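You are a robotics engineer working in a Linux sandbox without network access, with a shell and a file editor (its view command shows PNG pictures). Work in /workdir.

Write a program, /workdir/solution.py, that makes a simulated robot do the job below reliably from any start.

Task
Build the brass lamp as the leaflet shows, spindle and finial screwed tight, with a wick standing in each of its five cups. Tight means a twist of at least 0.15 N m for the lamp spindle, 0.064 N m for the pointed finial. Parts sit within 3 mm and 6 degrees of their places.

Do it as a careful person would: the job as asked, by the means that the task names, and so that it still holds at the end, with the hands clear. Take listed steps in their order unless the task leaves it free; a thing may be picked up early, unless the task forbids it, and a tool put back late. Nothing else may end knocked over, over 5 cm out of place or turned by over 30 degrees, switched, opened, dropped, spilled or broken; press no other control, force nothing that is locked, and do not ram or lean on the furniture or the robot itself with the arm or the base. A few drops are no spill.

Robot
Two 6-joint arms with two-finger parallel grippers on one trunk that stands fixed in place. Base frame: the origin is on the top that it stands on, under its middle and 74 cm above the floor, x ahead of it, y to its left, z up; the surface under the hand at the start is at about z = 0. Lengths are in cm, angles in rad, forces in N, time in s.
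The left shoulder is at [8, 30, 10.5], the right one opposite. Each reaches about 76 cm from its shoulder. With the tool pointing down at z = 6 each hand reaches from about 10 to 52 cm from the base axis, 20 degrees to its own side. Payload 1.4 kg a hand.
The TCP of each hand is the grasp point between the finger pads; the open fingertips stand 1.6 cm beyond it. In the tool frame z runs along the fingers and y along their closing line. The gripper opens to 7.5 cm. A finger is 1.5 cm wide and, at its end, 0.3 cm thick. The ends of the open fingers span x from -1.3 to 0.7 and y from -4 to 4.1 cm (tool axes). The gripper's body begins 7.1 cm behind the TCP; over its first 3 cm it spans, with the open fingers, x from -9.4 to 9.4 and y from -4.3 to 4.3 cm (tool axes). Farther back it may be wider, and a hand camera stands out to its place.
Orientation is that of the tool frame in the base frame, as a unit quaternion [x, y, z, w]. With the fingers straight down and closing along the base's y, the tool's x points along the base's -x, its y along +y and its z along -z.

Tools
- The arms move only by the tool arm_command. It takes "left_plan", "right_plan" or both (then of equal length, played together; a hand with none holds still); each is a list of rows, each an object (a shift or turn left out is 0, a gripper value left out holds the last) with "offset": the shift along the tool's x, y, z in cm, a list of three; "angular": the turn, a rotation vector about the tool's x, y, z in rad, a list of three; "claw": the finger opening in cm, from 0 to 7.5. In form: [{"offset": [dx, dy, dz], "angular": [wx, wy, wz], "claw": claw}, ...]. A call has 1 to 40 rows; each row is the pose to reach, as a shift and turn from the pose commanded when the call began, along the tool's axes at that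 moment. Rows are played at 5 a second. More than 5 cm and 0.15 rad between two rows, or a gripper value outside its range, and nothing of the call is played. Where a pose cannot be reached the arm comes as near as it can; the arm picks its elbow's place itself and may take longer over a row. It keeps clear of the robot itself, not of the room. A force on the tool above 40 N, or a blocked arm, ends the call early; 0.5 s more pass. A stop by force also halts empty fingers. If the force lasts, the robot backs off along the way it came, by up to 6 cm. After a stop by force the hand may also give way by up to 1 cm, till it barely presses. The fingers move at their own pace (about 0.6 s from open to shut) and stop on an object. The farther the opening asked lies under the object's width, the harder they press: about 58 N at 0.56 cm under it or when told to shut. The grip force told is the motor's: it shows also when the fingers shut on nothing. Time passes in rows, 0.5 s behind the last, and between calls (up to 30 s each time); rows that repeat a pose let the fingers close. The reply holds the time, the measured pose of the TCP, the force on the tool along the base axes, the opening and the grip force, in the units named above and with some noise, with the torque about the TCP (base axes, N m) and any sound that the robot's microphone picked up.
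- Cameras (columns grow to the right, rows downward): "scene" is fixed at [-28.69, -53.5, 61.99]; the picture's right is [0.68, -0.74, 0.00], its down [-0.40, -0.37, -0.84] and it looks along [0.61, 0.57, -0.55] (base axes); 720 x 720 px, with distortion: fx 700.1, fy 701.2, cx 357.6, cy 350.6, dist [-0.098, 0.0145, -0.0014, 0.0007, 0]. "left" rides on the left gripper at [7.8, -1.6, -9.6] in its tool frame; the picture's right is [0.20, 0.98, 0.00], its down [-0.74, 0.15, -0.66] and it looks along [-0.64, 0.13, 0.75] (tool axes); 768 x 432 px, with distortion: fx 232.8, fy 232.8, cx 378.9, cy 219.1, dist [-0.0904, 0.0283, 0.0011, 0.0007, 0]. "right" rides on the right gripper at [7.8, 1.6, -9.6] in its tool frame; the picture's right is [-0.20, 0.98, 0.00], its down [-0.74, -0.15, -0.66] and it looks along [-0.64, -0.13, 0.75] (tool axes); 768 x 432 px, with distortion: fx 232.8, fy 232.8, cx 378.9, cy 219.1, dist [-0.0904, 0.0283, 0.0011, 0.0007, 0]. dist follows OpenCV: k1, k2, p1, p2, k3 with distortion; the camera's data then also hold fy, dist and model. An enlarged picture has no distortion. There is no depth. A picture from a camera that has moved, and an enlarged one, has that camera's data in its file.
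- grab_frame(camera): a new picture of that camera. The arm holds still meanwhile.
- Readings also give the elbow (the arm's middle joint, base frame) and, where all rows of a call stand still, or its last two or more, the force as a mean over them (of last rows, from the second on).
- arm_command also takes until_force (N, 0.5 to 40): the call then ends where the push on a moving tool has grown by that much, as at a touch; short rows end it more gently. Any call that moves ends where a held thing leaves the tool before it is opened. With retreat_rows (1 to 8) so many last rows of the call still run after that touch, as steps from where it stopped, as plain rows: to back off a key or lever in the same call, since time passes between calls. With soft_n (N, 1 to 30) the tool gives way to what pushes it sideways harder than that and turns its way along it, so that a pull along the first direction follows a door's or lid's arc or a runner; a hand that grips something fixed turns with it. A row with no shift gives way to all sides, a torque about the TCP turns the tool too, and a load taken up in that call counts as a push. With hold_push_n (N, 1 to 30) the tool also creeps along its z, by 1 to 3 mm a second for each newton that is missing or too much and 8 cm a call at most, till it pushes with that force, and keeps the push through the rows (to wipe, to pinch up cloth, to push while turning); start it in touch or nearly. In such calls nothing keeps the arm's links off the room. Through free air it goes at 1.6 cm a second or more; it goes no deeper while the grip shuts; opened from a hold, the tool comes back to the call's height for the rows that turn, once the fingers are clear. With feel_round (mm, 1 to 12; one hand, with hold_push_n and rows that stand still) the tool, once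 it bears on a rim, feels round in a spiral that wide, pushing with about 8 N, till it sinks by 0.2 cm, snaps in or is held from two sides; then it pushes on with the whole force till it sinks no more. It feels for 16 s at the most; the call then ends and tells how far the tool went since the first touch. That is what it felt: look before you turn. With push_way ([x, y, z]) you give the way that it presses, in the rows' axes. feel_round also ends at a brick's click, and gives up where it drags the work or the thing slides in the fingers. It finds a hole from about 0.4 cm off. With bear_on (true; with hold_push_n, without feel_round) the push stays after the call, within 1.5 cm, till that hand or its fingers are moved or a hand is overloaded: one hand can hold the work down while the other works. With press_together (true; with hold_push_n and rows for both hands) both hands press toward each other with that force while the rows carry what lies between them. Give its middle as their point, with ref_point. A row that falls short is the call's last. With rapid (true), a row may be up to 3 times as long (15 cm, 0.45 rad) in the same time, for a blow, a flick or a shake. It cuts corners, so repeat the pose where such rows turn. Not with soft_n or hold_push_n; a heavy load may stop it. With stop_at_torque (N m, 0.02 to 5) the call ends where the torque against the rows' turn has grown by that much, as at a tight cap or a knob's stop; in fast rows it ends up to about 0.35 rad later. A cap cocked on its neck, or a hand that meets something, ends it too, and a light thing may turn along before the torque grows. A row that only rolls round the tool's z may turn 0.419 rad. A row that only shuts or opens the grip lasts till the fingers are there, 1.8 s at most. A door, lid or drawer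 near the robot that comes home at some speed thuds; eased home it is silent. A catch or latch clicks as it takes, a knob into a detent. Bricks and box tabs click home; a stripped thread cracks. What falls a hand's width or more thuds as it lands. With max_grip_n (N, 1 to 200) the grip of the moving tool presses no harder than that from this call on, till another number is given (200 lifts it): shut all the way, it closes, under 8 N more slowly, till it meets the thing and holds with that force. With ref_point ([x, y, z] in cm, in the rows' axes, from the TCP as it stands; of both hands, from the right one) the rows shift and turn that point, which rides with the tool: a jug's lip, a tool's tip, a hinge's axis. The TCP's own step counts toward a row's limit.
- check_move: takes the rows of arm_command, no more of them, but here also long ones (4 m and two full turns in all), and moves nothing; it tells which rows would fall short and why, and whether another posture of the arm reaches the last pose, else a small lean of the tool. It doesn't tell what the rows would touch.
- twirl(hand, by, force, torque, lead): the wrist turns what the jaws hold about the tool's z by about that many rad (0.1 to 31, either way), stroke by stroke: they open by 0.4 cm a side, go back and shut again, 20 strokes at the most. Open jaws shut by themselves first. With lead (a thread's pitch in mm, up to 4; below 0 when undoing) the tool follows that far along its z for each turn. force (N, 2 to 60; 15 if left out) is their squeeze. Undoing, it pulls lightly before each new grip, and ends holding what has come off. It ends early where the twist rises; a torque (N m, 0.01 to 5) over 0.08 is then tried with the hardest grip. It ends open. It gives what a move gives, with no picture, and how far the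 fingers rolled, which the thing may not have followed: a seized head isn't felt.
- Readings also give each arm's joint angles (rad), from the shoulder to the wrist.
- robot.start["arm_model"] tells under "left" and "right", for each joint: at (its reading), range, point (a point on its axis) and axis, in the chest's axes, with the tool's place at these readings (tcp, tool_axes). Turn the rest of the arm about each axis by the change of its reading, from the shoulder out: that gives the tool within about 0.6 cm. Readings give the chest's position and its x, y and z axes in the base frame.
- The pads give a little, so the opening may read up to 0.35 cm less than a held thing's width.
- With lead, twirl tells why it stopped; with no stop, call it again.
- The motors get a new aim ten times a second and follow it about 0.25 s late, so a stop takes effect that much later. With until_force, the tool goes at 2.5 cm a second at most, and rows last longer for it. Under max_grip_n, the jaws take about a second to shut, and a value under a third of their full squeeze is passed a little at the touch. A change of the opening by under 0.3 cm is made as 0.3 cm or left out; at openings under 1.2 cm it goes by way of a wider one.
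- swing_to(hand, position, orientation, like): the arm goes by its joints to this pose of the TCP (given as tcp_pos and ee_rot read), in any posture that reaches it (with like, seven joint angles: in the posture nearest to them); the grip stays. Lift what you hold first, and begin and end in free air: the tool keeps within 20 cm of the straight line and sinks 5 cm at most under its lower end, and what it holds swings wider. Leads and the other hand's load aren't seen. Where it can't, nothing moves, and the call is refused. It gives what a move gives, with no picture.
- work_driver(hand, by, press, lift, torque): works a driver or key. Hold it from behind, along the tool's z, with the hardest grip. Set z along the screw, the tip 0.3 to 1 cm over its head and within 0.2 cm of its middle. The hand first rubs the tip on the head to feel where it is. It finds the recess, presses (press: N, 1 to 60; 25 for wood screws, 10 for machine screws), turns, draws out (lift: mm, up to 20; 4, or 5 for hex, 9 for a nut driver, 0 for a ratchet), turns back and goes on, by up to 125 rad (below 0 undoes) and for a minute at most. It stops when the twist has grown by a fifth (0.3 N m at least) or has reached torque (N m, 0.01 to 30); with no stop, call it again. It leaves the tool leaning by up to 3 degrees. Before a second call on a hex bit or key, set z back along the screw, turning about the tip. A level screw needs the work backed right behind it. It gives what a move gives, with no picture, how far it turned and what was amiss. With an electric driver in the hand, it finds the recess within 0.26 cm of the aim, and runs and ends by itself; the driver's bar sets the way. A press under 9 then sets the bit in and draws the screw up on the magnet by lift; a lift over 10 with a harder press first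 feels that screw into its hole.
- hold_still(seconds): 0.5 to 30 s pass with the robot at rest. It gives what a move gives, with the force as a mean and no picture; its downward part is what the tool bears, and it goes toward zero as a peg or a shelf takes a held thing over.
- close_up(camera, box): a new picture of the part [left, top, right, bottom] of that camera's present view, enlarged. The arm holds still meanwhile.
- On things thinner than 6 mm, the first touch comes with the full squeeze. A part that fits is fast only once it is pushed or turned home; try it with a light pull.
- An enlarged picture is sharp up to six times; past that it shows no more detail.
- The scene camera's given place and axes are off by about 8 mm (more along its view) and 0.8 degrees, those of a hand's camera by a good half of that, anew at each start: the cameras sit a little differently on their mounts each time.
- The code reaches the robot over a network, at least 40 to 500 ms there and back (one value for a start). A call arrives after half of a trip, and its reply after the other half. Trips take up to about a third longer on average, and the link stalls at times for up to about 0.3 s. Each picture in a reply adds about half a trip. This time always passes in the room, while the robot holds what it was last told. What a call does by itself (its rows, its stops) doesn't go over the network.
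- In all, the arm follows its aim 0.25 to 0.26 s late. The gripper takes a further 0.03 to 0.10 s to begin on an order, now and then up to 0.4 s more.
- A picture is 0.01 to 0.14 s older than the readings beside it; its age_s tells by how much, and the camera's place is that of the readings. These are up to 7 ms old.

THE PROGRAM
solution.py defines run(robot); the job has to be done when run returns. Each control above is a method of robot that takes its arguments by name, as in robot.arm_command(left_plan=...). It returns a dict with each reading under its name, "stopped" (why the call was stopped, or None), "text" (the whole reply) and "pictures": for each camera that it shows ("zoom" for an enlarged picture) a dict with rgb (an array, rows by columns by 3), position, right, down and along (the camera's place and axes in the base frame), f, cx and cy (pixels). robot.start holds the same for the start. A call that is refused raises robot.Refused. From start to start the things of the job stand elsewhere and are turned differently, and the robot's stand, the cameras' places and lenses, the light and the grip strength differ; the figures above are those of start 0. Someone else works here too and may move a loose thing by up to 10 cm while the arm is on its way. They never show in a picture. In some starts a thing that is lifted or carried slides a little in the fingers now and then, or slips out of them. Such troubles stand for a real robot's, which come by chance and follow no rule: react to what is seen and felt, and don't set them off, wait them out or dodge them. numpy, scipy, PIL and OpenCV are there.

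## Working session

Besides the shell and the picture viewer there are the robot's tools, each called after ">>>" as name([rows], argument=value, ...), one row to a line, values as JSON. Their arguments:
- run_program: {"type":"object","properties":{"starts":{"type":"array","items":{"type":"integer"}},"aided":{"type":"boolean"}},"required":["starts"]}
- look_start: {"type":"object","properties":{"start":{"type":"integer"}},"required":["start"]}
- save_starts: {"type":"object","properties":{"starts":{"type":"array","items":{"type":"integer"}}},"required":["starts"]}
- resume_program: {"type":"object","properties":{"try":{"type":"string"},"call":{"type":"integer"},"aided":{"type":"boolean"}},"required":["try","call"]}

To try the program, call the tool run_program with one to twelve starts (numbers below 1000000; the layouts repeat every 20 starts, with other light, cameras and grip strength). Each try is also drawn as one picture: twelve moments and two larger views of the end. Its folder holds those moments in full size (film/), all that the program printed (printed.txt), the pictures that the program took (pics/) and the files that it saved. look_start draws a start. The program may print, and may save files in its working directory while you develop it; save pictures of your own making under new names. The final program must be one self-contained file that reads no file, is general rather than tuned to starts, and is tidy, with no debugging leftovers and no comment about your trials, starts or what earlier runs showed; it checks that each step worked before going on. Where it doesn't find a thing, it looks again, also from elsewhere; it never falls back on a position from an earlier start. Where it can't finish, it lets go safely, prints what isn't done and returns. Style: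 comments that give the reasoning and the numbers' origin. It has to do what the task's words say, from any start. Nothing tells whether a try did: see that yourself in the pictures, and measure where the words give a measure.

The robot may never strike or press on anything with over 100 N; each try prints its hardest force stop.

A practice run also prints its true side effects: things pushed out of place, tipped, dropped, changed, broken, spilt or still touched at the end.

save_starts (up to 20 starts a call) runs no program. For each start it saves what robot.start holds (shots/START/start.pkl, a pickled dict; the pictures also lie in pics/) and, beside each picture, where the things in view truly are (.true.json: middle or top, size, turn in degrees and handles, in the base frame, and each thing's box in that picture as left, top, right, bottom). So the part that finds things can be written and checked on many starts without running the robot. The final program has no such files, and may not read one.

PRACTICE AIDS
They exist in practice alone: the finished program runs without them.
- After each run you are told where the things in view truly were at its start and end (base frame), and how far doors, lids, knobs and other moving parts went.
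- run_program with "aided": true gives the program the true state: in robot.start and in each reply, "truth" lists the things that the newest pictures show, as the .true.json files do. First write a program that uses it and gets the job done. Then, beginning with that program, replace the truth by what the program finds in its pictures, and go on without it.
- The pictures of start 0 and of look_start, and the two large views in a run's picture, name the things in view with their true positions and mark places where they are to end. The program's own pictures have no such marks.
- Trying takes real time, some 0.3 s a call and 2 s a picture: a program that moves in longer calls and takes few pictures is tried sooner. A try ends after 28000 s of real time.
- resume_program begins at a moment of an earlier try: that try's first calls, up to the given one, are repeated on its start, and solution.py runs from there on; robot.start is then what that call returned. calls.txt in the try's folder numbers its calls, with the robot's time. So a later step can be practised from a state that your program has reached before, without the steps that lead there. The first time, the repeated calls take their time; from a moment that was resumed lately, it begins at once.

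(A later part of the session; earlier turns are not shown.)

```bash
cd /workdir; cat src/25_room.py src/30_motion.py src/40_bench.py
```

```text
# --------------------------------------------------------------------------- keeping clear
SPARE = 0.05  # rad that a joint keeps from its end, so that corrections have room
LEVERS = np.array([45.0, 45.0, 40.0, 28.0, 20.0, 12.0])  # cm that the hand moves for a rad of each joint


def hand_balls(arm, gap):
    """Balls (x, y, z, radius) in tool axes that cover the fingers, the body and the camera."""
    balls = []
    for z in (1.55, 0.9, 0.2, -0.5, -1.2, -2.0, -3.0, -4.0, -5.0, -6.0, -7.0):
        x0, x1, inner, outer = (np.interp(-z, -FINGER[:, 0], FINGER[:, k]) for k in range(1, 5))
        for w in np.linspace(0, 1, int((x1 - x0) / 1.1) + 2):
            for y in (inner, outer * w + min(outer, inner + 0.8) * (1 - w)):
                balls += [(x0 + w * (x1 - x0), side * (gap / 2 + y), z, 0.0) for side in (-1, 1)]
    half = max(4.3, gap / 2 + 3.5)
    balls += [(x, y, -7.4, 1.0) for x in np.linspace(-8.4, -0.3, 8) for y in np.linspace(1 - half, half - 1, 9)]
    balls += [(-4.4, 0, -11.5, 4.2), (-4.4, 0, -15.0, 3.6)]
    lens = arm.told_mount[:3, 3] - 1.2 * arm.told_mount[:3, 2]
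    balls += [(*lens, 2.1)] + [(x, lens[1], -11.0, 1.2) for x in (1.0, 3.0, 5.0)]
    return np.array(balls)


def link_balls(arm, q):
    """Balls along the upper arm (the first five), the forearm and the wrist."""
    p = arm.chain(q + arm.errors[:6])[2] + arm.errors[12:15]
    w = np.linspace(0, 1, 5)[:, None]
    return np.c_[np.vstack([p[1] + w * (p[2] - p[1]), p[2] + w * (p[3] - p[2]), p[4]]), np.full(11, 4.0)]


def moved_balls(T, balls):
    return np.c_[apply(T, balls[:, :3]), balls[:, 3]]


def ball_gap(a, b):
    return float((cdist(a[:, :3], b[:, :3]) - a[:, 3:] - b[:, 3]).min())


class Space:
    """The room as one arm has to reckon with it: upright cylinders round the solids of things, the
    trays, the table, the plane of the leaflet (wall: its normal and offset) and the other arm."""

    def __init__(self, arm, other, things, trays, wall, gap, load=None):
        self.arm, self.trays, self.wall = arm, trays, wall
        self.hand = hand_balls(arm, gap)
        if load is not None:
            self.hand = np.vstack([self.hand, np.c_[load[::3], np.zeros(len(load[::3]))]])
        self.other = np.vstack([link_balls(other, other.q), moved_balls(other.pose, hand_balls(other, other.gap)[::2])])
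        # The arms' bases, and the trunk's post between them.
        columns = [(*a.base[:2], 4.5, 0.0, 13.0) for a in (arm, other)] + [(0.0, 0.0, 6.0, 0.0, 20.0)]
        for thing in things:
            for solid in thing.shape.solids:
                p = apply(thing.pose, solid)
                middle = (p.min(0) + p.max(0))[:2] / 2
                columns.append((*middle, np.linalg.norm(p[:, :2] - middle, axis=1).max(), p[:, 2].min(), p[:, 2].max()))
        self.columns = np.array(columns)

    def clearance(self, T, q):
        """The least distance from the arm, with its tool at T, to anything."""
        hand, links = moved_balls(T, self.hand), link_balls(self.arm, q)
        balls = np.vstack([hand, links[5:]])
        z, c = balls[:, 2], self.columns
        beside = cdist(balls[:, :2], c[:, :2]) - c[:, 2]
        over = np.maximum(c[:, 3] - z[:, None], z[:, None] - c[:, 4])
        away = np.where((beside > 0) & (over > 0), np.hypot(beside, over), np.maximum(beside, over)).min(1)
        away = np.minimum(np.minimum(away, z), self.wall[3] - balls[:, :3] @ self.wall[:3])
        for tray in self.trays:
            local = apply(inverse(tray.pose), balls[:, :3])
            outside = (np.abs(local[:, :2]) - TRAY_HALF).max(1)
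            away = np.minimum(away, np.hypot(np.maximum(outside, 0), z - TRAY_FLOOR))
            away = np.minimum(away, np.hypot(np.maximum(np.abs(outside + 0.4) - 0.4, 0), np.maximum(z - TRAY_RIM, 0)))
        return min(float((away - balls[:, 3]).min()), ball_gap(balls, self.other) - 0.5, ball_gap(hand, links[:5]))

    def least(self, poses, near=None):
        """The least clearance over tool poses; -1 if the arm cannot take one of them."""
        least = np.inf
        for T in poses:
            near = self.arm.joints_for(T, near)
            if self.arm.spare(near) < SPARE:
                return -1.0
            least = min(least, self.clearance(T, near))
        return least

    def routes(self, start, goal, margin=2.0):
        """Free ways between two sets of joint angles, the shortest first. Going by the joints keeps
        them within their ranges, which a straight line of the tool does not."""
        arm = self.arm
        ends = [arm.true_pose(q) for q in (start, goal)]
        tight = [min(0.8 * self.clearance(T, q), self.clearance(T, q) - 0.1) for T, q in zip(ends, (start, goal))]

        def free(way):
            for a, b in zip(way, way[1:]):
                count = int(np.abs((b - a) * LEVERS).sum() / 1.5) + 2
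                for w in sorted(np.arange(1, count + 1) / count, key=lambda w: (w * 7) % 1):
                    q = a + w * (b - a)
                    T = arm.true_pose(q, sag=0.0)
                    need = min([margin] + [t + 0.2 * norm(T[:3, 3] - E[:3, 3]) - 0.3 for t, E in zip(tight, ends)])
                    if self.clearance(T, q) < need:
                        return False
            return True

        def over(E, spread):
            """A posture somewhere above a pose, turned toward the arm's own direction."""
            p = E[:3, 3] + spread * np.r_[chance.normal(0, 5, 2), chance.uniform(2, 22)]
            heading = heading_of(E) + chance.uniform(0, 1) * spread * wrap(arm.bearing(p) - heading_of(E))
            q = arm.joints_for(frame(np.minimum(p, [99, 99, 34]), tool_axes(heading, tilt_of(E) + chance.normal(0, 0.15 * spread))))
            return None if q is None else np.clip(q, arm.range[:, 0] + 2 * SPARE, arm.range[:, 1] - 2 * SPARE)

        if free([start, goal]):
            yield [start, goal]
        chance = np.random.default_rng(0)
        for count in (12, 40):
            firsts, lasts = ([q for q in (over(E, chance.uniform(0.3, 1)) for _ in range(count)) if q is not None] for E in ends)
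            firsts, lasts = [q for q in firsts if free([start, q])], [q for q in lasts if free([q, goal])]
            ways = [([start, a, goal], [a, goal]) for a in firsts] + [([start, b, goal], [start, b]) for b in lasts]
            ways += [([start, a, b, goal], [a, b]) for a in firsts for b in lasts]
            ways.sort(key=lambda way: np.linalg.norm(np.diff(way[0], axis=0) * LEVERS, axis=1).sum())
            for way, untested in ways[:4 * count]:
                if free(untested):
                    yield way
# --------------------------------------------------------------------------- moving and looking
class Trouble(Exception):
    """A step did not work."""


class Stopped(Trouble):
    """A move ended before its goal."""


def between(A, B, w):
    """The pose a share w of the way from A to B: a straight line, turning evenly about the vertical."""
    turn = wrap(heading_of(B) - heading_of(A))
    rest = rotvec(rot([0, 0, -turn]) @ B[:3, :3] @ A[:3, :3].T)
    return frame(A[:3, 3] + w * (B[:3, 3] - A[:3, 3]), rot([0, 0, w * turn]) @ rot(w * rest) @ A[:3, :3])


def paced(poses, speed, turn_speed):
    """For each row (5 a second) along the given poses, easing in and out: its leg and its share of that."""
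    legs = [max(norm(B[:3, 3] - A[:3, 3]) / speed, norm(rotvec(B[:3, :3] @ A[:3, :3].T)) / turn_speed, 1e-6)
            for A, B in zip(poses, poses[1:])]
    ends = np.r_[0, np.cumsum(legs)]
    count = int(np.ceil(ends[-1] * 5)) + (2 if ends[-1] > 0.4 else 0)
    pace = np.minimum(np.minimum(np.arange(1, count + 1), np.arange(count, 0, -1)) / 3, 1)
    for t in np.cumsum(pace) / pace.sum() * ends[-1]:
        k = min(np.searchsorted(ends, t) - 1, len(legs) - 1)
        yield k, (t - ends[k]) / legs[k]


def spaced(poses, speed, turn_speed=0.6):
    return [between(poses[k], poses[k + 1], w) for k, w in paced(poses, speed, turn_speed)]


class Body:
    """The robot's calls, in true poses."""

    def __init__(self, robot):
        self.robot = robot
        self.left, self.right = Arm("left", robot.start), Arm("right", robot.start)

    def call(self, name, **arguments):
        reply = getattr(self.robot, name)(**arguments)
        if "left_tcp_pos" in reply:
            self.left.take(reply)
            self.right.take(reply)
        return reply

    def other(self, arm):
        return self.right if arm is self.left else self.left

    @staticmethod
    def rows(start, told):
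        steps = [inverse(start) @ T for T in told]
        return [{"offset": S[:3, 3].tolist(), "angular": rotvec(S[:3, :3]).tolist()} for S in steps]

    def in_reach(self, arm, postures):
        """Asks the robot whether it can go through these joint angles; it knows its own bulk best."""
        picks = np.unique(np.linspace(0, len(postures) - 1, 40).round().astype(int))
        rows = self.rows(arm.aim, [arm.chain(postures[k])[0] for k in picks])
        return "fall short" not in self.call("check_move", **{arm.side + "_plan": rows})["text"]

    def postures(self, arm, poses, q=None):
        found, q = [], arm.q if q is None else q
        for T in poses:
            q = arm.joints_for(T, q)
            if arm.spare(q) < 0:
                raise Trouble("the %s arm cannot reach %s" % (arm.side, T[:3, 3].round(1)))
            found.append(q)
        return found

    def play(self, arm, postures, claw=None, keep_bias=False, **options):
        """Runs through told joint angles, a row each. With keep_bias the command keeps the lead over
        its goal that earlier corrections gave it."""
        start = arm.chain(arm.joints_for(arm.goal, arm.q))[0]
        bias, twist = arm.aim[:3, 3] - start[:3, 3], rotvec(arm.aim[:3, :3] @ start[:3, :3].T)
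        shares = np.ones(len(postures)) if keep_bias else np.linspace(1, 0, len(postures) + 1)[1:]
        told = [arm.chain(q)[0] for q in postures]
        told = [frame(T[:3, 3] + w * bias, rot(w * twist) @ T[:3, :3]) for T, w in zip(told, shares)]
        for first in range(0, len(told), 40):
            part = told[first:first + 40]
            rows = self.rows(arm.aim, part)
            if claw is not None:
                rows[0]["claw"] = float(claw)
            reply = self.call("arm_command", **{arm.side + "_plan": rows}, **options)
            if reply["stopped"] or "out of reach" in reply["text"]:
                arm.aim, arm.goal = arm.told.copy(), arm.pose
                raise Stopped(reply["stopped"] or "the %s arm fell short" % arm.side)
            arm.aim, arm.goal = part[-1], arm.true_pose(postures[first + len(part) - 1])

    def move(self, arm, *poses, speed=10.0, **options):
        """Straight lines of the tool."""
        self.play(arm, self.postures(arm, spaced([arm.goal] + list(poses), speed)), **options)

    def follow(self, arm, way, speed=20.0, **options):
        """Straight lines of the joints. False, with nothing moved, if the robot is in its own way."""
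        fine = np.vstack([np.linspace(a, b, 12, endpoint=False) for a, b in zip(way, way[1:])] + [way[-1]])
        postures = [fine[k] + w * (fine[k + 1] - fine[k]) for k, w in paced([arm.chain(q)[0] for q in fine], speed, 0.6)]
        if not self.in_reach(arm, postures):
            return False
        self.play(arm, postures, **options)
        return True

    def correct(self, arm, target, speed=4.0, **options):
        """Moves by what the readings say is missing, which takes out sag and friction."""
        arm.goal = arm.pose
        self.move(arm, target, speed=speed, keep_bias=True, **options)

    def settle(self, arm, target, within=0.08, tries=3):
        for _ in range(tries):
            if norm(arm.pose[:3, 3] - target[:3, 3]) < within:
                break
            self.correct(arm, target)
        arm.goal = target

    def jaws(self, arm, opening, force=None):
        options = {} if force is None else {"max_grip_n": force}
        return self.call("arm_command", **{arm.side + "_plan": [{"claw": float(opening)}] * 2}, **options)

    def look(self, arm, points=None, margin=0.5):
        """A picture of a hand's camera: the whole, or enlarged round points with a margin in cm."""
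        if points is None:
            picture = self.call("grab_frame", camera=arm.side)["pictures"][arm.side]
        else:
            wide = View(self.robot.start["pictures"][arm.side], arm.pose @ arm.mount())
            uv = np.clip(wide.project(points), 0, wide.size)
            pad = margin * wide.f[0] / norm(np.mean(points, 0) - wide.pose[:3, 3])
            # A sixth of the picture is the smallest box that still gains detail.
            half = wide.size / 2 * np.clip(((np.ptp(uv, axis=0) + 2 * pad) / wide.size).max(), 1 / 6, 0.95)
            middle = np.clip((uv.min(0) + uv.max(0)) / 2, half, wide.size - half)
            box = [int(v) for v in np.r_[middle - half, middle + half]]
            picture = self.call("close_up", camera=arm.side, box=box)["pictures"]["zoom"]
        q = arm.solve(camera_frame(picture) @ inverse(arm.told_mount), arm.q)
        arm.q, arm.told = q, arm.chain(q)[0]
        view = View(picture, arm.true_pose(q) @ arm.mount())
        view.arm, view.q, view.gap, view.tool = arm, q, arm.gap, arm.true_pose(q)
        other = self.other(arm)
        view.blinds = [(gripper(arm.gap), inverse(arm.mount())), (gripper(other.gap, 0.12), inverse(view.pose) @ other.pose)]
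        return view
# --------------------------------------------------------------------------- what stands where, and ways round it
def box_points(place, radius, low, high):
    return np.array([[x, y, z] for x in (-radius, radius) for y in (-radius, radius) for z in (low, high)]) + place


def flat(heading):
    return np.array([np.cos(heading), np.sin(heading), 0.0])


class Bench(Body):
    """Keeps what is known of the room, and takes the arms through it."""

    def __init__(self, robot):
        super().__init__(robot)
        self.trays, self.loose, self.built = [], [], []  # built: what is on the lamp, posed in the foot's frame
        self.foot, self.wall = None, None
        for arm in (self.left, self.right):
            arm.held = None  # a Thing posed in the tool's frame

    def lamp(self):
        return [Thing(FOOT, self.foot), Thing(rod(self.seat()), self.foot)] + [Thing(t.shape, self.foot @ t.pose) for t in self.built]

    def seat(self):
        """The height at which the next part comes to rest on the lamp."""
        return FOOT.height + sum(t.shape.rise for t in self.built if t.shape is not WICK)

    def space(self, arm, gap=None, without=None, loaded=True):
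        things = [t for t in self.loose + self.lamp() if t is not without]
        load = arm.held.points if loaded and arm.held else None
        return Space(arm, self.other(arm), things, self.trays, self.wall, arm.gap if gap is None else gap, load)

    def travel(self, arm, goal):
        """Takes a hand to a pose by a free way."""
        end = self.postures(arm, [goal], arm.joints_for(goal))[0]
        for count, way in enumerate(self.space(arm).routes(arm.joints_for(arm.goal, arm.q), end)):
            if self.follow(arm, way):
                return
            if count > 8:
                break
        raise Trouble("the %s arm finds no way to %s" % (arm.side, goal[:3, 3].round(1)))

    def viewpoints(self, arm, points, distances, heights, wish, keep_from=None, tilts=(0.35, 1.2)):
        """Free poses, best first by wish(camera's place), from which the camera sees the points past
        its own fingers. keep_from: balls that the arm is to leave room for."""
        chance = np.random.default_rng(1)
        middle, mount, space = points.mean(0), arm.mount(), self.space(arm)
        lens = View(self.robot.start["pictures"][arm.side], None)
        blinds = [hull(flatten(apply(inverse(mount), solid)))[1:] for solid in gripper(arm.gap, 0.3).solids]
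        found = []
        for _ in range(1500):
            way = arm.bearing(middle) + chance.uniform(-1.4, 1.4)
            eye = middle * [1, 1, 0] - chance.uniform(*distances) * flat(way) + chance.uniform(*heights) * UP
            axes = tool_axes(way + chance.uniform(-0.9, 0.9), chance.uniform(*tilts))
            T = frame(eye - axes @ mount[:3, 3], axes)
            seen = apply(inverse(T @ mount), points)
            xy = flatten(seen)
            if seen[:, 2].min() > 5 and np.abs(xy).max() < 1.4 and lens.holds(lens.pixels(xy), 12).all() \
                    and all((xy @ a.T - b).max(1).min() > 0 for a, b in blinds):
                found.append((wish(eye), T))
        for _, T in sorted(found, key=lambda pair: -pair[0]):
            q = arm.joints_for(T)
            if arm.spare(q) < 2 * SPARE or space.clearance(T, q) < 2.5:
                continue
            if keep_from is None or ball_gap(np.vstack([moved_balls(T, space.hand), link_balls(arm, q)]), keep_from) > 4.0:
                yield T

    def go_to_first(self, arm, poses):
        for T, _ in zip(poses, range(8)):
            try:
                return self.travel(arm, T)
            except Stopped:
                raise
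            except Trouble:
                continue
        raise Trouble("the %s arm finds no place to look from" % arm.side)
```

```bash
cd /workdir; cat src/60_work.py; cat dev/e5.py dev/aid.py dev/mk.sh dev/logger.py
```

```text
# --------------------------------------------------------------------------- picking and stacking
def grip_pose(kind, place, heading, tilt):
    """The tool's pose that has an upright part's axis in the middle of the pads."""
    axes = tool_axes(heading, tilt)
    return frame(place + kind.tip * UP - 0.25 * flat(heading) - axes @ FINGERTIP, axes)


def carrying(hold, place, heading):
    """The tool's pose that has a part, posed at hold in the tool's frame, upright at a place."""
    axis = hold[:3, 2]
    axes = tool_axes(heading, np.arctan2(-axis[0], -axis[2]))
    axes = rot(np.cross(axes @ axis, UP)) @ axes
    return frame(place - axes @ hold[:3, 3], axes)


def opening_for(kind):
    return kind.width + 1.6


class Work(Bench):
    def lamp_heading(self, arm, kind, hold, place):
        """The heading nearest the arm's own direction at which it can bring a held part down over a place."""
        space = self.space(arm, kind.width, loaded=False)
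        space.other = space.other[:1]  # the other arm makes room when the time comes
        for turn in (0, 0.2, -0.2, 0.4, -0.4, 0.6, -0.6, 0.8, -0.8):
            heading = arm.bearing(place) + turn
            if space.least([carrying(hold, place + z * UP, heading) for z in (3.0, 0.0)]) > 0.3:
                return heading
        return None

    def grasps(self, arm, thing, goal, best_tilt):
        """Ways to take an upright thing that also let it be brought to goal, the best first."""
        kind, found = thing.shape, []
        space = self.space(arm, opening_for(kind), without=thing)
        for tilt in np.radians([46, 42, 38, 34, 30, 26, 22, 16]):
            if self.lamp_heading(arm, kind, inverse(grip_pose(kind, np.zeros(3), 0.0, tilt)), goal) is None:
                continue
            for turn in np.radians(np.arange(-132, 133, 12)):
                G = grip_pose(kind, thing.place, arm.bearing(thing.place) + turn, tilt)
                # The fingertips have to go near the floor, so the test is made with them a little higher.
                room = space.least([shifted(G, z * UP) for z in (0.6, 4.5)])
                if room > 0.55:
                    found.append((3 * min(room, 0.85) - 0.3 * abs(turn) - 1.5 * abs(tilt - best_tilt), G))
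        return [G for _, G in sorted(found, key=lambda pair: -pair[0])]

    def look_at(self, arm, thing, T=None, margin=0.5):
        view = self.look(arm, apply(thing.pose if T is None else T, thing.shape.points[::4]), margin)
        view.blinds += [(t.shape, inverse(view.pose) @ t.pose) for t in self.loose + self.lamp() if t is not thing]
        return view

    def check_place(self, arm, thing, reach=0.5):
        """Measures an upright thing afresh from where the hand is; False if it is not there."""
        view = self.look_at(arm, thing, margin=reach + 0.3)
        before = inverse(view.pose) @ thing.pose
        seen, _ = best_shift(view, thing.shape, before, reach / norm(before[:3, 3]))
        start = (view.pose @ seen)[:3, 3] - thing.place
        fit = Fit([(view, thing.shape)], lambda x: [inverse(view.pose) @ shifted(thing.pose, x[:3]) @ frame(R=rot(x[3] * UP))],
                  np.zeros(4), [0.3, 0.3, 0.1, 0.1], (10, 7, 5, 4), x=np.r_[start, 0])
        self.note("place", thing.shape.name, fit.x, fit.support)
        if fit.support[0] < 0.45:
            return False
        thing.pose = shifted(thing.pose, fit.x[:3]) @ frame(R=rot(fit.x[3] * UP))
        return True

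    def check_hold(self, arm):
        """Measures how the part lies between the fingers. The pads leave it free only to slide along
        them and to swing about the closing line."""
        held = arm.held
        view = self.look_at(arm, held, arm.pose @ held.pose)
        pinch = apply(held.pose, [0, 0, held.shape.tip + 0.4])

        def hold(x):
            return shifted(turned(held.pose, x[3:6], pinch), x[:3]) @ frame(R=rot(x[6] * UP))
        fit = Fit([(view, held.shape)], lambda x: [inverse(arm.mount()) @ hold(x)], np.zeros(7),
                  [0.2, 0.1, 0.2, 0.01, 0.05, 0.01, 0.1], (20, 14, 10, 7, 5, 4))
        self.note("hold", held.shape.name, fit.x, fit.support)
        if fit.support[0] < 0.45:
            raise Trouble("the %s does not lie in the fingers as it should" % held.shape.name)
        held.pose = hold(fit.x)

    def pick(self, arm, thing, goal, best_tilt=0.6):
        kind = thing.shape
        self.jaws(arm, opening_for(kind), 200)
        for G, _ in zip(self.grasps(arm, thing, goal, best_tilt), range(12)):
            way = self.postures(arm, [shifted(G, z * UP) for z in (4.5, 0.0)], arm.joints_for(G))
            if self.in_reach(arm, way):
                break
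        else:
            raise Trouble("the %s arm has no way to take the %s" % (arm.side, kind.name))
        heading, tilt = heading_of(G), tilt_of(G)
        self.note("grasp", kind.name, np.degrees([heading, tilt]))
        self.travel(arm, shifted(G, 4.5 * UP))
        for height in (1.0, 0.0):
            if not self.check_place(arm, thing):
                raise Trouble("the %s is not where it was" % kind.name)
            G = grip_pose(kind, thing.place, heading, tilt)
            self.correct(arm, shifted(G, height * UP))
        self.settle(arm, G)
        hold = inverse(arm.pose) @ thing.pose
        hold[:3, 3] -= [0, apply(hold, [0, 0, kind.tip])[1], 0]  # the fingers centre it
        self.jaws(arm, 0.0, kind.squeeze)
        self.note("shut", arm.gap)
        self.loose.remove(thing)
        arm.held = Thing(kind, hold)
        self.move(arm, shifted(G, 4.5 * UP), speed=6.0)
        self.check_hold(arm)

    def watch(self, worker, poses, points):
        """Puts the other hand where its camera sees the points across the worker's line of sight."""
        arm, heading = self.other(worker), heading_of(poses[0])
        hand = hand_balls(worker, 5.0)[::2]
        room = np.vstack([np.vstack([moved_balls(T, hand), link_balls(worker, worker.joints_for(T))]) for T in poses])
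        middle = points.mean(0)

        def wish(eye):
            way = (middle - eye) * [1, 1, 0]
            return abs(np.cross(flat(heading), way)[2]) / norm(way) - norm(way) / 50
        self.go_to_first(arm, self.viewpoints(arm, points, (20, 38), (middle[2] + 0.5, middle[2] + 6), wish, room))

    def aim_error(self, arm, target, shapes):
        """From both cameras: how far the middle of the held part's underside is from target, a point of the
        lamp. shapes: the things of the lamp that show where that is."""
        held = arm.held
        points = np.vstack([apply(arm.pose, held.points[::4]), box_points(target, 0.8, -2.5, 0)])
        views = [self.look(a, points, 0.4) for a in (arm, self.other(arm))]
        tool, pinch = views[0].tool, apply(held.pose, [0, 0, held.shape.tip + 0.4])

        def hold(x):
            return shifted(turned(held.pose, x[3:6], pinch), x[:3])

        def poses(x):
            # The two arms' own measures of the room differ by a millimetre or two.
            cameras = inverse(views[0].pose), inverse(shifted(views[1].pose, x[9:12]))
            return [C @ T for C in cameras for T in [tool @ hold(x)] + [shifted(t.pose, x[6:9]) for t in shapes]]

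        def blinds(x, k):
            first = k - k % (len(shapes) + 1)
            now = poses(x)
            return [(sights[j][1], now[j]) for j in range(first, first + len(shapes) + 1) if j != k]
        sights = [(view, shape) for view in views for shape in [held.shape] + [t.shape for t in shapes]]
        fit = Fit(sights, poses, np.zeros(12), [0.1, 0.03, 0.1, 0.01, 0.03, 0.01] + [0.15] * 3 + [0.2] * 3, (20, 14, 10, 7, 5, 4), blinds=blinds)
        self.note("aim", fit.x, fit.support, fit.points)
        self.last_fit = sights, poses(fit.x)
        held.pose = hold(fit.x)
        return fit.x[6:9]

    def note(self, *words):
        print(*words)
def run(robot):
    b=Work(robot); truth_survey(b); L,R=b.left,b.right
    for a in (L,R): a.goal=a.true_pose(a.solve(a.aim,a.q))
    watcher=None
    for kind in STACK:
        arm=R if kind is OIL_DISH else L
        thing=[t for t in b.loose if t.shape is kind][0]; top=b.foot[:3,3]+ROD_TOP*UP
        if watcher is not b.other(arm):
            hold=inverse(grip_pose(kind,np.zeros(3),0,.65)); h=arm.bearing(top)
            if watcher: b.travel(arm,frame([30,-28,16],tool_axes(0,.5)))
            b.jaws(b.other(arm),7.5,200)
            b.watch(arm,[carrying(hold,top+z*UP,h+d) for z,d in((2,0),(-8,0),(0,.7),(0,-.7))],box_points(top,3,-3,4)); watcher=b.other(arm)
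            print('watch',(watcher.pose@watcher.mount())[:3,3],np.degrees([heading_of(watcher.pose),tilt_of(watcher.pose)]))
        b.pick(arm,thing,top,.8 if kind in(DRIP_DISH,BELL) else .6)
        h=b.lamp_heading(arm,kind,arm.held.pose,top)
        b.travel(arm,carrying(arm.held.pose,top+3*UP,h))
        b.correct(arm,carrying(arm.held.pose,top+1.0*UP,h))
        d=b.aim_error(arm,top,[Thing(ROD,b.foot)]); drawfit(b,'aim'); top=top+d
        print(' true',tr(kind.name),'believed',apply(arm.pose@arm.held.pose,[0,0,kind.height/2]),tr('lamp foot'))
        at=lambda z: carrying(arm.held.pose,np.r_[top[:2],z],h)
        b.correct(arm,at(top[2]+.4)); b.settle(arm,at(top[2]+.3))
        for z in (-.2,-.6,-1.0):
            b.correct(arm,at(top[2]+z),speed=1.5); print('  z',z,arm.pose[:3,3]-arm.goal[:3,3],arm.force)
            if arm.pose[2,3]-arm.goal[2,3]>.55: print('blocked'); return
        sp=b.space(arm,loaded=False); low=b.seat()+.1
        while sp.least([at(low)])<.3: low+=.2
        n=int((top[2]-1-low)/2.5)+1
        for z in np.linspace(top[2]-1,low,n+1)[1:]: b.correct(arm,at(z),speed=4)
        print('  low',low-b.seat(),arm.pose[:3,3]-arm.goal[:3,3],arm.force)
        b.jaws(arm,min(7.5,kind.width+1.6)); print('  heard' ,'heard' in LOG[-1][2]['text'])
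        yaw=(arm.pose@arm.held.pose); yaw=np.arctan2(yaw[1,0],yaw[0,0])
        b.built.append(Thing(kind,frame([0,0,b.seat()],rot(yaw*UP)))); arm.held=None
        b.move(arm,shifted(arm.goal,-4.5*flat(h)+1.5*UP))
        b.look(watcher,box_points(b.foot[:3,3],4,b.seat()-5,b.seat()+1)); print(' end',len(LOG),tr(kind.name),tr('lamp foot'))
    b.pick(R,[t for t in b.loose if t.shape is SPINDLE][0],top,.65)
    h=b.lamp_heading(R,SPINDLE,R.held.pose,top); b.travel(R,carrying(R.held.pose,top+2*UP,h))
    d=b.aim_error(R,top,[Thing(ROD,b.foot)]); drawfit(b,'aim')
    print('STATE',len(LOG),{a.side:(a.aim.round(5).tolist(),a.goal.round(5).tolist()) for a in (L,R)},R.held.pose.round(4).tolist(),(top+d).tolist())
KINDS={k.name:k for k in STACK+[SPINDLE,FINIAL,WICK]}
def truth_survey(b,truth=None):
    b.left.errors=np.array(ERR3['left']); b.right.errors=np.array(ERR3['right'])
    b.foot=frame([33.3,1.9,0])
    b.trays=[Thing(TRAY,frame([30.1,27.7,0],rot([0,0,np.radians(2)]))),Thing(TRAY,frame([31.6,-24.8,0],rot([0,0,np.radians(4)])))]
    b.wall=np.array([.94,0,-.33,.94*45])
    P={'drip dish':(33.8,34.3),'bell piece':(24.4,19.5),'vase piece':(36.4,19.5),'fluted ball':(23,35.5),'wide ring':(23.9,27.5),'lotus piece':(31.7,24.6),'five-cup oil dish':(35.5,-30.3),'lamp spindle':(37.4,-15.8),'pointed finial':(30.9,-16.3)}
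    b.loose=[Thing(KINDS[n],frame([*p,.4],rot([0,0,np.radians(4.6)]))) for n,p in P.items()]+[Thing(WICK,frame([23.6+.4*k,-15.4-4.975*k,.4])) for k in range(5)]
def tr(name):
    for l in LOG[::-1]:
        if l[2].get('truth'): return [(t['centre'],t['yaw'],t['tilt']) for t in l[2]['truth'] if t['name']==name]
def drawfit(b,tag):
    ims={}
    for (v,s),C in zip(*b.last_fit):
        im=ims.setdefault(id(v),v.rgb[:,:,::-1].astype(np.uint8).copy())
        p,n=outline(s,C,v,200)
        if len(p):
            for u in v.pixels(flatten(apply(C,p))): cv2.circle(im,tuple((u*16).astype(int).tolist()),12,(0,255,0),-1,cv2.LINE_AA,4)
    cv2.imwrite('fit_%04d_%s.png'%(len(LOG),tag),np.hstack([i[::-1,::-1] for i in ims.values()]))
def resumed(robot,n=3):
    import pickle
    now=robot.start; robot.start=pickle.load(open(f'/workdir/shots/{n}/start.pkl','rb'))
    b=Work(robot); truth_survey(b); b.call('hold_still',seconds=.5)
    for a in (b.left,b.right): a.aim=a.told.copy(); a.goal=a.pose
    return b
def stacked(b,kinds):
    for k in kinds:
        b.loose.remove([t for t in b.loose if t.shape is k][0]); b.built.append(Thing(k,frame([0,0,b.seat()],rot([0,0,np.radians(-31+90.6)]))))
def span(b,arm,kind,place,tilt):
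    sp=b.space(arm,kind.width+1.2,loaded=False); h0=arm.bearing(place); out=[]
    for s in (1,-1):
        h=0
        while h<1.5 and sp.least([grip_pose(kind,place,h0+s*(h+.05),tilt)])>.3: h+=.05
        out.append(h0+s*(h-.05))
    return out
#!/bin/bash
cd /workdir; cat src/*.py "$@" dev/logger.py > solution.py; python3 -c "import ast;ast.parse(open('solution.py').read())"
import pickle as _pk
np.set_printoptions(precision=3,suppress=True,linewidth=170)
LOG=[]
_call=Body.call
def _logged(self,name,**k):
    r=_call(self,name,**k)
    LOG.append((name,k,{a:b for a,b in r.items() if a!='pictures'},{c:{a:b for a,b in p.items() if a!='rgb'} for c,p in r.get('pictures',{}).items()}))
    if r['stopped']: print('STOP',len(LOG),name,r['stopped'])
    return r
Body.call=_logged
_run=run
def run(robot):
    try: _run(robot)
    finally:
        _pk.dump(LOG,open('log.pkl','wb'))
        _pk.dump({k:(v if k!='pictures' else {c:{a:b for a,b in p.items() if a!='rgb'} for c,p in v.items()}) for k,v in robot.start.items()},open('start.pkl','wb'))
```

```bash
cd /workdir; cat dev/e6.py dev/e7.py dev/e8.py dev/err3.py dev/env.py dev/load.py dev/off.py dev/t6.py dev/fake.py dev/t7.py dev/mont.py; head -c 2500 runs/012/printed.txt; ls runs runs/012 shots/3 shots/3/pics
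```

```text
def run(robot):
    b=resumed(robot); L,R=b.left,b.right; stacked(b,STACK); top=b.foot[:3,3]+ROD_TOP*UP
    for t in (25,30,35,40,45,50,55,60): print(t,np.degrees(span(b,R,SPINDLE,top,np.radians(t))))
    b.pick(R,[t for t in b.loose if t.shape is SPINDLE][0],top,.75)
    tilt=tilt_of(R.pose); hi,lo=span(b,R,SPINDLE,top,tilt); h=R.bearing(top)
    b.travel(R,carrying(R.held.pose,top+3*UP,h)); b.correct(R,carrying(R.held.pose,top+1*UP,h))
    b.look(L,apply(R.pose,R.held.points))
    top=top+b.aim_error(R,top,[Thing(Shape(lathe([(.4,17),(.4,18.3),(.3,18.4)]),None),b.foot)]); drawfit(b,'aim')
    at=lambda z,h: carrying(R.held.pose,top+z*UP,h)
    b.move(R,at(1,hi)); b.correct(R,at(.3,hi)); b.settle(R,at(.3,hi))
    def show(tag): print(tag,len(LOG),'z %.2f'%(R.pose@R.held.pose)[2,3],R.pose[:3,3]-R.goal[:3,3],R.force,R.torque,R.gap,tr('lamp spindle'),tr('lamp foot'),[l for l in LOG[-1][2]['text'].split('\n') if 'heard' in l])
    for z in (0,-.2,-.4,-.6,-.8,-1.):
        b.correct(R,at(z,hi),speed=1.5); show('down %.1f'%z)
        if R.pose[2,3]-R.goal[2,3]>.22 and R.force[2]>3: break
    b.look(L,box_points(top,1.5,-2,4.5))
    z=(R.pose@R.held.pose)[2,3]-top[2]
    b.move(R,at(z-.05,(hi+lo)/2),keep_bias=True); show('mid'); b.move(R,at(z-.1,lo),keep_bias=True); show('end')
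    b.look(L,box_points(top,1.5,-2,4.5))
    print('HOLD',R.held.pose.round(4).tolist(),top,hi,lo,z)
    for k in range(8):
        b.jaws(R,3.7); show('open'); b.move(R,at(z,hi)); b.settle(R,at(z,hi)); b.jaws(R,0,10); show('shut')
        z-=.04; b.move(R,at(z,lo),keep_bias=True); show('turned')
    b.jaws(R,3.7); b.look(L,box_points(top,1.5,-2,4.5)); b.look(R,box_points(top,1.5,-2,4.5))
def run(robot):
    b=resumed(robot); L,R=b.left,b.right; stacked(b,STACK); top=np.array([33.3,1.97,0]); hi,lo=1.86,-.13
    at=lambda z,h: grip_pose(SPINDLE,top+z*UP,h,np.radians(40))
    y=lambda n:[t[1] for t in tr(n)]
    def show(tag): print(tag,len(LOG),(R.pose[:3,3]-R.goal[:3,3]).round(2),R.force,R.torque,R.gap,LOG[-1][2]['right_grasp_force'],tr('lamp spindle')[0][:2],y('five-cup oil dish'),y('wide ring'),tr('lamp foot'),[l for l in LOG[-1][2]['text'].split('\n') if 'heard' in l])
    z=17.45
    b.look(L)
    for k,N in enumerate([6]*12+[8,10,14,20,30]):
        b.move(R,at(z,hi)); b.settle(R,at(z,hi),.12,2); b.jaws(R,0,N)
        z=max(17.05,z-.04)
        if k<8: b.move(R,at(z,lo),keep_bias=True)
        else:
            for w in (.25,.5,1): b.move(R,at(z,hi+w*(lo-hi)),keep_bias=True); (show('  part') if w<1 and k>9 else 0)
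        show('turned %d N'%N)
        b.jaws(R,3.5)
        if k in (8,11,16): b.look(L,box_points(top+17*UP,1.5,-1,2)); b.look(L)
        print('   open',tr('lamp spindle')[0][:2]) if k>9 else 0
def run(robot):
    b=resumed(robot); L,R=b.left,b.right; stacked(b,STACK+[SPINDLE]); top=b.foot[:3,3]+21.3*UP
    b.move(R,shifted(R.goal,-4*flat(heading_of(R.goal))+3*UP))
    for t in (35,40,45,50,55,60): print(t,np.degrees(span(b,R,FINIAL,top,np.radians(t))))
    b.pick(R,[t for t in b.loose if t.shape is FINIAL][0],top,.8)
    tilt=tilt_of(R.pose); hi,lo=span(b,R,FINIAL,top+.5*UP,tilt); h=R.bearing(top)
    b.travel(R,carrying(R.held.pose,top+3*UP,h)); b.correct(R,carrying(R.held.pose,top+1*UP,h))
    top=top+b.aim_error(R,top,b.lamp()[-1:]); drawfit(b,'aim')
    at=lambda z,h: carrying(R.held.pose,top+z*UP,h)
    b.move(R,at(.5,hi)); b.settle(R,at(.3,hi))
    y=lambda n:[t[1] for t in tr(n)]
    def show(tag): print(tag,len(LOG),(R.pose[:3,3]-R.goal[:3,3]).round(2),R.force,R.torque[2],[(t['foot_top_z'][0],t['yaw'],t['tilt']) for t in LOG[-1][2]['truth'] if 'finial' in t['name']],y('lamp spindle'),y('lamp foot'),[l for l in LOG[-1][2]['text'].split('\n') if 'heard' in l])
    for z in (0,-.2,-.4,-.6,-.8,-1.):
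        b.correct(R,at(z,hi),speed=1.5); show('down %.1f'%z)
        if R.pose[2,3]-R.goal[2,3]>.15 and R.force[2]>3: break
    b.look(L,box_points(top,1.5,-2,4.5))
    z=(R.pose@R.held.pose)[2,3]-top[2]
    b.move(R,at(z-.1,lo),keep_bias=True); show('end')
    at=lambda z,h: grip_pose(FINIAL,top+z*UP,h,np.radians(48)); hi,lo=span(b,R,FINIAL,top-.4*UP,np.radians(48)); z=-.45
    Ns=[8,10,14,14,20,30,45,58]; N=6; still=0
    for k in range(36):
        b.jaws(R,3.5); y0=y('pointed finial')[0]; b.move(R,at(z,hi)); b.settle(R,at(z,hi),.12,2); b.jaws(R,0,N)
        z=max(-.85,z-.03); b.move(R,at(z,lo),keep_bias=True); show('turned %d'%N)
        if 'heard' in LOG[-1][2]['text']: break
        if still or abs(wrap(np.radians(y('pointed finial')[0]-y0)))<.2:
            if not still: b.jaws(R,3.5); b.look(L,box_points(top,1.5,-2,4.5)); b.look(R,box_points(top,1.5,-2,4.5))
            still=1
            if not Ns: break
            N=Ns.pop(0)
    b.jaws(R,3.5)
ERR3={'left': [-0.0, 0.00674, -0.00943, -0.05739, -0.00971, -0.04927, -0.67929, -0.45338, 0.37144, -0.00245, 0.00327, 0.00916, -1.31961, -0.17481, -0.22024, 0.0037, -0.02252, 0.00346, 0.04805], 'right': [0.0, 0.00696, -0.00878, -0.02888, 0.03638, -0.0472, -0.38581, -0.51548, 0.66383, 0.00851, -0.00157, -0.00082, -0.45087, 0.27542, 0.13417, 0.00032, -0.01649, 0.01457, 0.03572]}
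import glob,sys
for _f in sorted(glob.glob('/workdir/src/*.py')): exec(compile(open(_f).read(),_f,'exec'))
np.set_printoptions(precision=3,suppress=True,linewidth=170)
import pickle,glob,json,numpy as np,cv2
from scipy.spatial.transform import Rotation as Rot
np.set_printoptions(precision=3,suppress=True,linewidth=170)
def frames(run):
    log=pickle.load(open(f'/workdir/runs/{run}/log.pkl','rb'))
    files=[f for f in sorted(glob.glob(f'/workdir/runs/{run}/pics/*.png'),key=lambda f:int(f.split('/')[-1].split('_')[0])) if '/000_' not in f]
    out=[];last=None;k=0
    for name,args,r,pics in log:
        if 'left_tcp_pos' in r: last=r
        for c,p in pics.items():
            out.append(dict(file=files[k],cam=args.get('camera'),pic=p,read=last,zoom=c=='zoom',truth=r.get('truth'))); k+=1
    assert k==len(files),(k,len(files))
    return out
def camR(p): 
    R=np.array([p['right'],p['down'],p['along']]).T
    u,_,v=np.linalg.svd(R); return u@v
def undist(p,uv):
    K=np.array([[p['f'],0,p['cx']],[0,p.get('fy',p['f']),p['cy']],[0,0,1.]])
    return cv2.undistortPointsIter(np.asarray(uv,float).reshape(-1,1,2),K,np.array(p.get('dist',np.zeros(5)),float),None,None,(3,30,1e-9)).reshape(-1,2)
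exec(open('/workdir/dev/env.py').read())
import pickle,time,sys
sys.path.insert(0,'/workdir/dev')
import load
from mont import mont
from scipy.optimize import least_squares
exec(open('/workdir/dev/err3.py').read())
st=pickle.load(open('/workdir/shots/3/start.pkl','rb'))
A={h:Arm(h,st) for h in ('left','right')}
for h in A: A[h].errors=np.array(ERR3[h])
def qof(a,read):
    return a.solve(frame(read[a.side+'_tcp_pos'],Rotation.from_quat(read[a.side+'_ee_rot']).as_matrix()),np.array(read[a.side+'_joint angles'])[JOINTS])
def mkview(f,A=A):
    a=A[f['cam']]; told=camera_frame(f['pic'])@inverse(a.told_mount); q=a.solve(told,np.array(f['read'][a.side+'_joint angles'])[JOINTS])
    v=View(dict(f['pic'],rgb=cv2.imread(f['file'])[:,:,::-1]),a.true_pose(q)@a.mount()); v.q=q; v.arm=a; v.gap=f['read'][a.side+'_finger_gap']; v.f_=f; return v
def drawc(v,shape,C,col=(0,255,0),im=None,r=10,blinds=()):
    im=v.rgb[:,:,::-1].astype(np.uint8).copy() if im is None else im
    p,n=outline(shape,C,v,300,blinds)
    if len(p):
        for u in v.pixels(flatten(apply(C,p))): cv2.circle(im,tuple((u*16).astype(int).tolist()),r,col,-1,cv2.LINE_AA,4)
    return im
def draw(v,shape,T,col=(0,255,0),im=None,r=10): return drawc(v,shape,inverse(v.pose)@T,col,im,r)
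def sdist(shape,C,xy):
    return np.min([(xy@a.T-b).max(1) for _,a,b in (hull(flatten(apply(C,s))) for s in shape.solids)],0)
def fitmodel(model,x0,prior,spread,reaches=(12,8,5,4,3),count=200,verbose=True):
    """model(x) -> list of (view, shape, C, blinds)"""
    x=np.array(x0,float); spread=np.array(spread,float)
    for reach in reaches:
        obs=[]
        for v,s,C,bl in model(x):
            p,n=outline(s,C,v,count,bl)
            if not len(p): obs.append(None); continue
            xy=flatten(apply(C,p)); m,w=find_edges(v,s.tint,xy,n,reach); obs.append((xy+n*m[:,None]/v.f[0],w))
        def res(x):
            return np.r_[np.hstack([sdist(s,C,o[0])*v.f[0]*o[1]/max(1,reach/4) for (v,s,C,bl),o in zip(model(x),obs) if o]),(x-prior)/spread]
        r=least_squares(res,x,x_scale=spread,loss='cauchy',f_scale=1.0,max_nfev=6,diff_step=None,jac=lambda x:(lambda r0:np.array([(res(x+d*spread*1e-2)-r0)/(s*1e-2) for d,s in zip(np.eye(len(x)),spread)]).T)(res(x))); x=r.x
        if verbose: print(reach,round(r.cost,1),np.median(np.abs(r.fun[:-len(x)])).round(2))
    return x
exec(open('/workdir/dev/off.py').read())
FING=[(1.6,-.35,.2,.19,.03),(1.49,-.41,.7,.28,0),(-1.18,-2.85,.7,.77,.07),(-3,-4.6,.7,1.52,.21),(-5,-7.65,.7,2.38,.29),(-7,-9.4,.7,3.4,.3)]
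def fingers(gap):
    P=[np.array([[x0,gap/2+yi,z],[x1,gap/2+yi,z],[x1,gap/2+t,z],[x0,gap/2+min(t,yi+.5),z]]) for z,x0,x1,t,yi in FING]
    sol=[np.vstack(P[i:i+2]) for i in range(len(P)-1)]
    return sol+[s*[1,-1,1] for s in sol]
F=load.frames('006_start3')
names=['drip dish']*3+['bell piece']*3+['vase piece']*3+['fluted ball']*2+['wide ring']*2+['lotus piece']*3+['lamp foot']*5+['five-cup oil dish']*3+['lamp spindle']*3+['pointed finial']*3+['ghee wick']*3
F7={int(f['file'].split('/')[-1][:3]):f for f in load.frames('007_start3')}
extra={'drip dish':[46,50,53,54,62,63],'bell piece':[85],'vase piece':[125,129,131,132,140],'fluted ball':[164,167]}
B=(0,1,-1)
# (r,z,sr,sz)
e=1e-4
PR={'drip dish':[[(1.05,0,e,e),(3.5,.15,e,.1),(4.95,.45,.03,.1),(4.95,.65,.03,.1)],[(1.05,0,.1,e),(1.05,1.6,.1,e)]],
'bell piece':[[(2.2,0,e,e),(2.2,0.35,e,.1),(1.85,1.2,.1,.2),(1.0,1.8,e,.1),(1.1,1.85,.1,.1),(1.1,2.2,.1,e)]],
'vase piece':[[(1.1,0,.2,e),(1.6,0.7,.1,.2),(1.65,1.4,.03,.2),(0.8,2.6,.1,.1),(1.1,2.85,.1,.1),(1.1,3.2,.1,e)]],
'fluted ball':[[(0.9,0,.2,e),(1.45,0.5,.1,.1),(1.57,1.0,.05,e),(1.45,1.5,.1,.1),(0.9,2.0,.2,e)]],
'wide ring':[[(1,0,e,e),(2.5,0.2,.03,.1),(2.5,1.0,.03,.1),(1,1.2,e,e)]],
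'lotus piece':[[(1.2,0,.1,e),(1.2,0.3,.1,.1),(0.8,0.6,.1,.1),(1.7,1.4,.2,.2),(2.05,2.2,.05,e)]],
'lamp spindle':[[(1.15,0,.1,e),(1.25,1.8,.03,.3),(.9,3.5,.1,.1)],[(.3,3,.03,e),(.3,4.2,.03,.05),(.22,4.3,.05,e)]],
'pointed finial':[[(.9,0,.2,e),(1.25,.8,.03,.3),(1.25,1.5,.03,.3),(.1,4.0,.05,e)]],
'ghee wick':[[(.78,0,.05,e),(.78,1.3,.05,.2),(.6,1.6,.1,.2),(.25,1.8,.05,.2),(.1,3.0,.05,e)]],
'five-cup oil dish':[[(1.05,0,e,e),(3.0,.1,e,.1),(4.2,.4,.1,.1),(4.2,.65,.1,.1)],[(1.05,0,.1,e),(1.05,1.4,.1,e)],[(.8,0.2,.2,.2),(1.2,.5,.1,.2),(1.25,1.0,.1,.2)]],
'lamp foot':[[(5.6,0,e,e),(5.6,.5,e,.2),(5.1,.55,.2,.2),(5.0,.9,.2,.2),(3.8,2.0,.3,.2),(1.9,2.8,.3,.2),(1.1,3.2,.2,e)]]}
ims=[]
for n in (sys.argv[1:] or PR):
    obs=[]
    for f in [f for f,m in zip(F,names) if m==n]+[F7[k] for k in extra.get(n,[])]:
        ts=[t for t in f['truth'] if t['name']==n]
        if not ts: continue
        v=mkview(f); v.blinds=[apply(inverse(v.arm.mount()),s+.08*np.sign(s-s.mean(0))) for s in fingers(v.gap)]
        o=A['left']
        if v.arm is not o: v.blinds+=[apply(inverse(v.pose)@o.true_pose(qof(o,f['read'])),s+.1*np.sign(s-s.mean(0))) for s in fingers(f['read']['left_finger_gap'])]
        t=min(ts,key=lambda t:norm(v.project(np.array(t['centre']))-v.size/2)); obs.append((v,frame(np.r_[t['centre'][:2],t['centre'][2]-t['size'][2]/2 if n!='lamp foot' else 0]),t))
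    pr=np.array(sum(PR[n],[])); m=len(pr)*2; cuts=np.cumsum([len(p) for p in PR[n]])[:-1]
    def shape(x):
        ps=np.split(x[:m].reshape(-1,2),cuts); ps=[[tuple(q) for q in p] for p in ps]
        if 'oil' in n: sol=lathe(ps[0])+lathe(ps[1])+sum([lathe(ps[2],24,((5.3+x[m])*np.cos(a),(5.3+x[m])*np.sin(a))) for a in np.radians(np.arange(5)*72+4)+x[m+1]],[])
        else: sol=sum([lathe(p) for p in ps],[])
        return Shape(sol,(0,0,1) if 'wick' in n else B)
    def model(x):
        s=shape(x); return [(v,s,inverse(v.pose)@shifted(T,x[m+2+5*k:m+5+5*k])@frame(R=rot(np.r_[x[m+5+5*k:m+7+5*k],0])),()) for k,(v,T,t) in enumerate(obs)]
    prior=np.r_[pr[:,:2].ravel(),0,0,np.zeros(5*len(obs))]; spread=np.r_[pr[:,2:].ravel(),.1,.1,np.ravel([[.1,.1,.1]+[.002 if t['centre'][2]<4 or 'foot' in n else .03]*2 for v,T,t in obs])]
    x=fitmodel(model,prior,prior,spread,(20,14,10,7,5,4),verbose=False)
    print(n,obs[0][2]['size'],obs[0][2]['yaw'],[tuple(q) for q in x[:m].reshape(-1,2).round(2).tolist()],x[m:m+2],'shift',np.abs(x[m+2:].reshape(-1,5)[:,:3]).max(0))
    M=model(x); ims+=[drawc(v,s,C,r=16)[::-1,::-1] for v,s,C,b in (M[min(2,len(M)-1)],)]+[drawc(v,s,C,r=16)[::-1,::-1] for v,s,C,b in (M[3],)] if n in('drip dish','lamp foot') else [drawc(*M[min(2,len(M)-1)][:3],r=16)[::-1,::-1]]
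mont(ims,4,480)
"""Kinematic stand-in for the robot: checks planning code without the simulator."""
import pickle,numpy as np
class Fake:
    class Refused(Exception): pass
    def __init__(s,n,G):
        s.start=pickle.load(open(f'/workdir/shots/{n}/start.pkl','rb')); s.G=G
        s.arms={h:G['Arm'](h,s.start) for h in('left','right')}; s.T={h:a.home.copy() for h,a in s.arms.items()}; s.gap={h:7.5 for h in s.arms}; s.t=0; s.n=0
    def read(s):
        r={'stopped':None,'text':'','time':s.t}; s.n+=1
        for h,a in s.arms.items():
            a.q=a.solve(s.T[h],a.q); r.update({h+'_tcp_pos':s.T[h][:3,3],h+'_ee_rot':s.G['Rotation'].from_matrix(s.T[h][:3,:3]).as_quat(),h+'_joint angles':np.insert(a.q,2,0),h+'_finger_gap':s.gap[h],h+'_force':[0,0,0],h+'_wrist_torque':[0,0,0],h+'_grasp_force':0})
        return r
    def arm_command(s,**k):
        G=s.G
        for h in s.arms:
            rows=k.get(h+'_plan')
            if rows:
                assert len(rows)<=40; last=np.eye(4); s.t+=len(rows)*.2+.7
                for r in rows:
                    S=G['frame'](r.get('offset',[0,0,0]),G['rot'](r.get('angular',[0.,0,0])))
                    assert G['norm'](S[:3,3]-last[:3,3])<5 and G['norm'](G['rotvec'](S[:3,:3]@last[:3,:3].T))<.15,(G['norm'](S[:3,3]-last[:3,3]),G['norm'](G['rotvec'](S[:3,:3]@last[:3,:3].T))); last=S
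                    if 'claw' in r: s.gap[h]=r['claw'] if r['claw']>0 else s.gap[h]-1.6/len(rows)
                s.T[h]=s.T[h]@last
        return s.read()
    def check_move(s,**k): return {'stopped':None,'text':'every row is in reach'}
exec(open('/workdir/dev/env.py').read())
import time
for f in('err3','aid','fake','e5'): exec(open(f'/workdir/dev/{f}.py').read())
LOG=[(0,0,{'text':''})]
Work.check_place=lambda *a,**k:True; Work.check_hold=lambda *a:None; Work.aim_error=lambda *a:np.zeros(3); Work.look=lambda *a:None; drawfit=lambda *a:None
r=Fake(3,globals()); t=time.time(); run(r); print(time.time()-t,r.t,r.n)
import sys,cv2,numpy as np
def mont(ims,cols,w=None,out='/tmp/m.png'):
    ims=[cv2.imread(i) if isinstance(i,str) else i for i in ims]
    if w: ims=[cv2.resize(i,(w,int(i.shape[0]*w/i.shape[1])),interpolation=cv2.INTER_AREA) for i in ims]
    H=max(i.shape[0] for i in ims); W=max(i.shape[1] for i in ims)
    rows=(len(ims)+cols-1)//cols; M=np.zeros((rows*H,cols*W,3),np.uint8)
    for k,i in enumerate(ims): M[k//cols*H:k//cols*H+i.shape[0],k%cols*W:k%cols*W+i.shape[1]]=i
    cv2.imwrite(out,M)
if __name__=='__main__': mont(sys.argv[3:],int(sys.argv[1]),int(sys.argv[2]))
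runs:
002_start1
003_start3
004_start3
005_start3
006_start3
007_start3
008_start3
009_start3
010_start3
011_start3
012_start3

shots/3:
pics
start.pkl

shots/3/pics:
000_left.json
000_left.png
000_left.true.json
000_right.json
000_right.png
000_right.true.json
000_scene.json
000_scene.png
000_scene.true.jsonhead: cannot open 'runs/012/printed.txt' for reading: No such file or directory
ls: cannot access 'runs/012': No such file or directory
```

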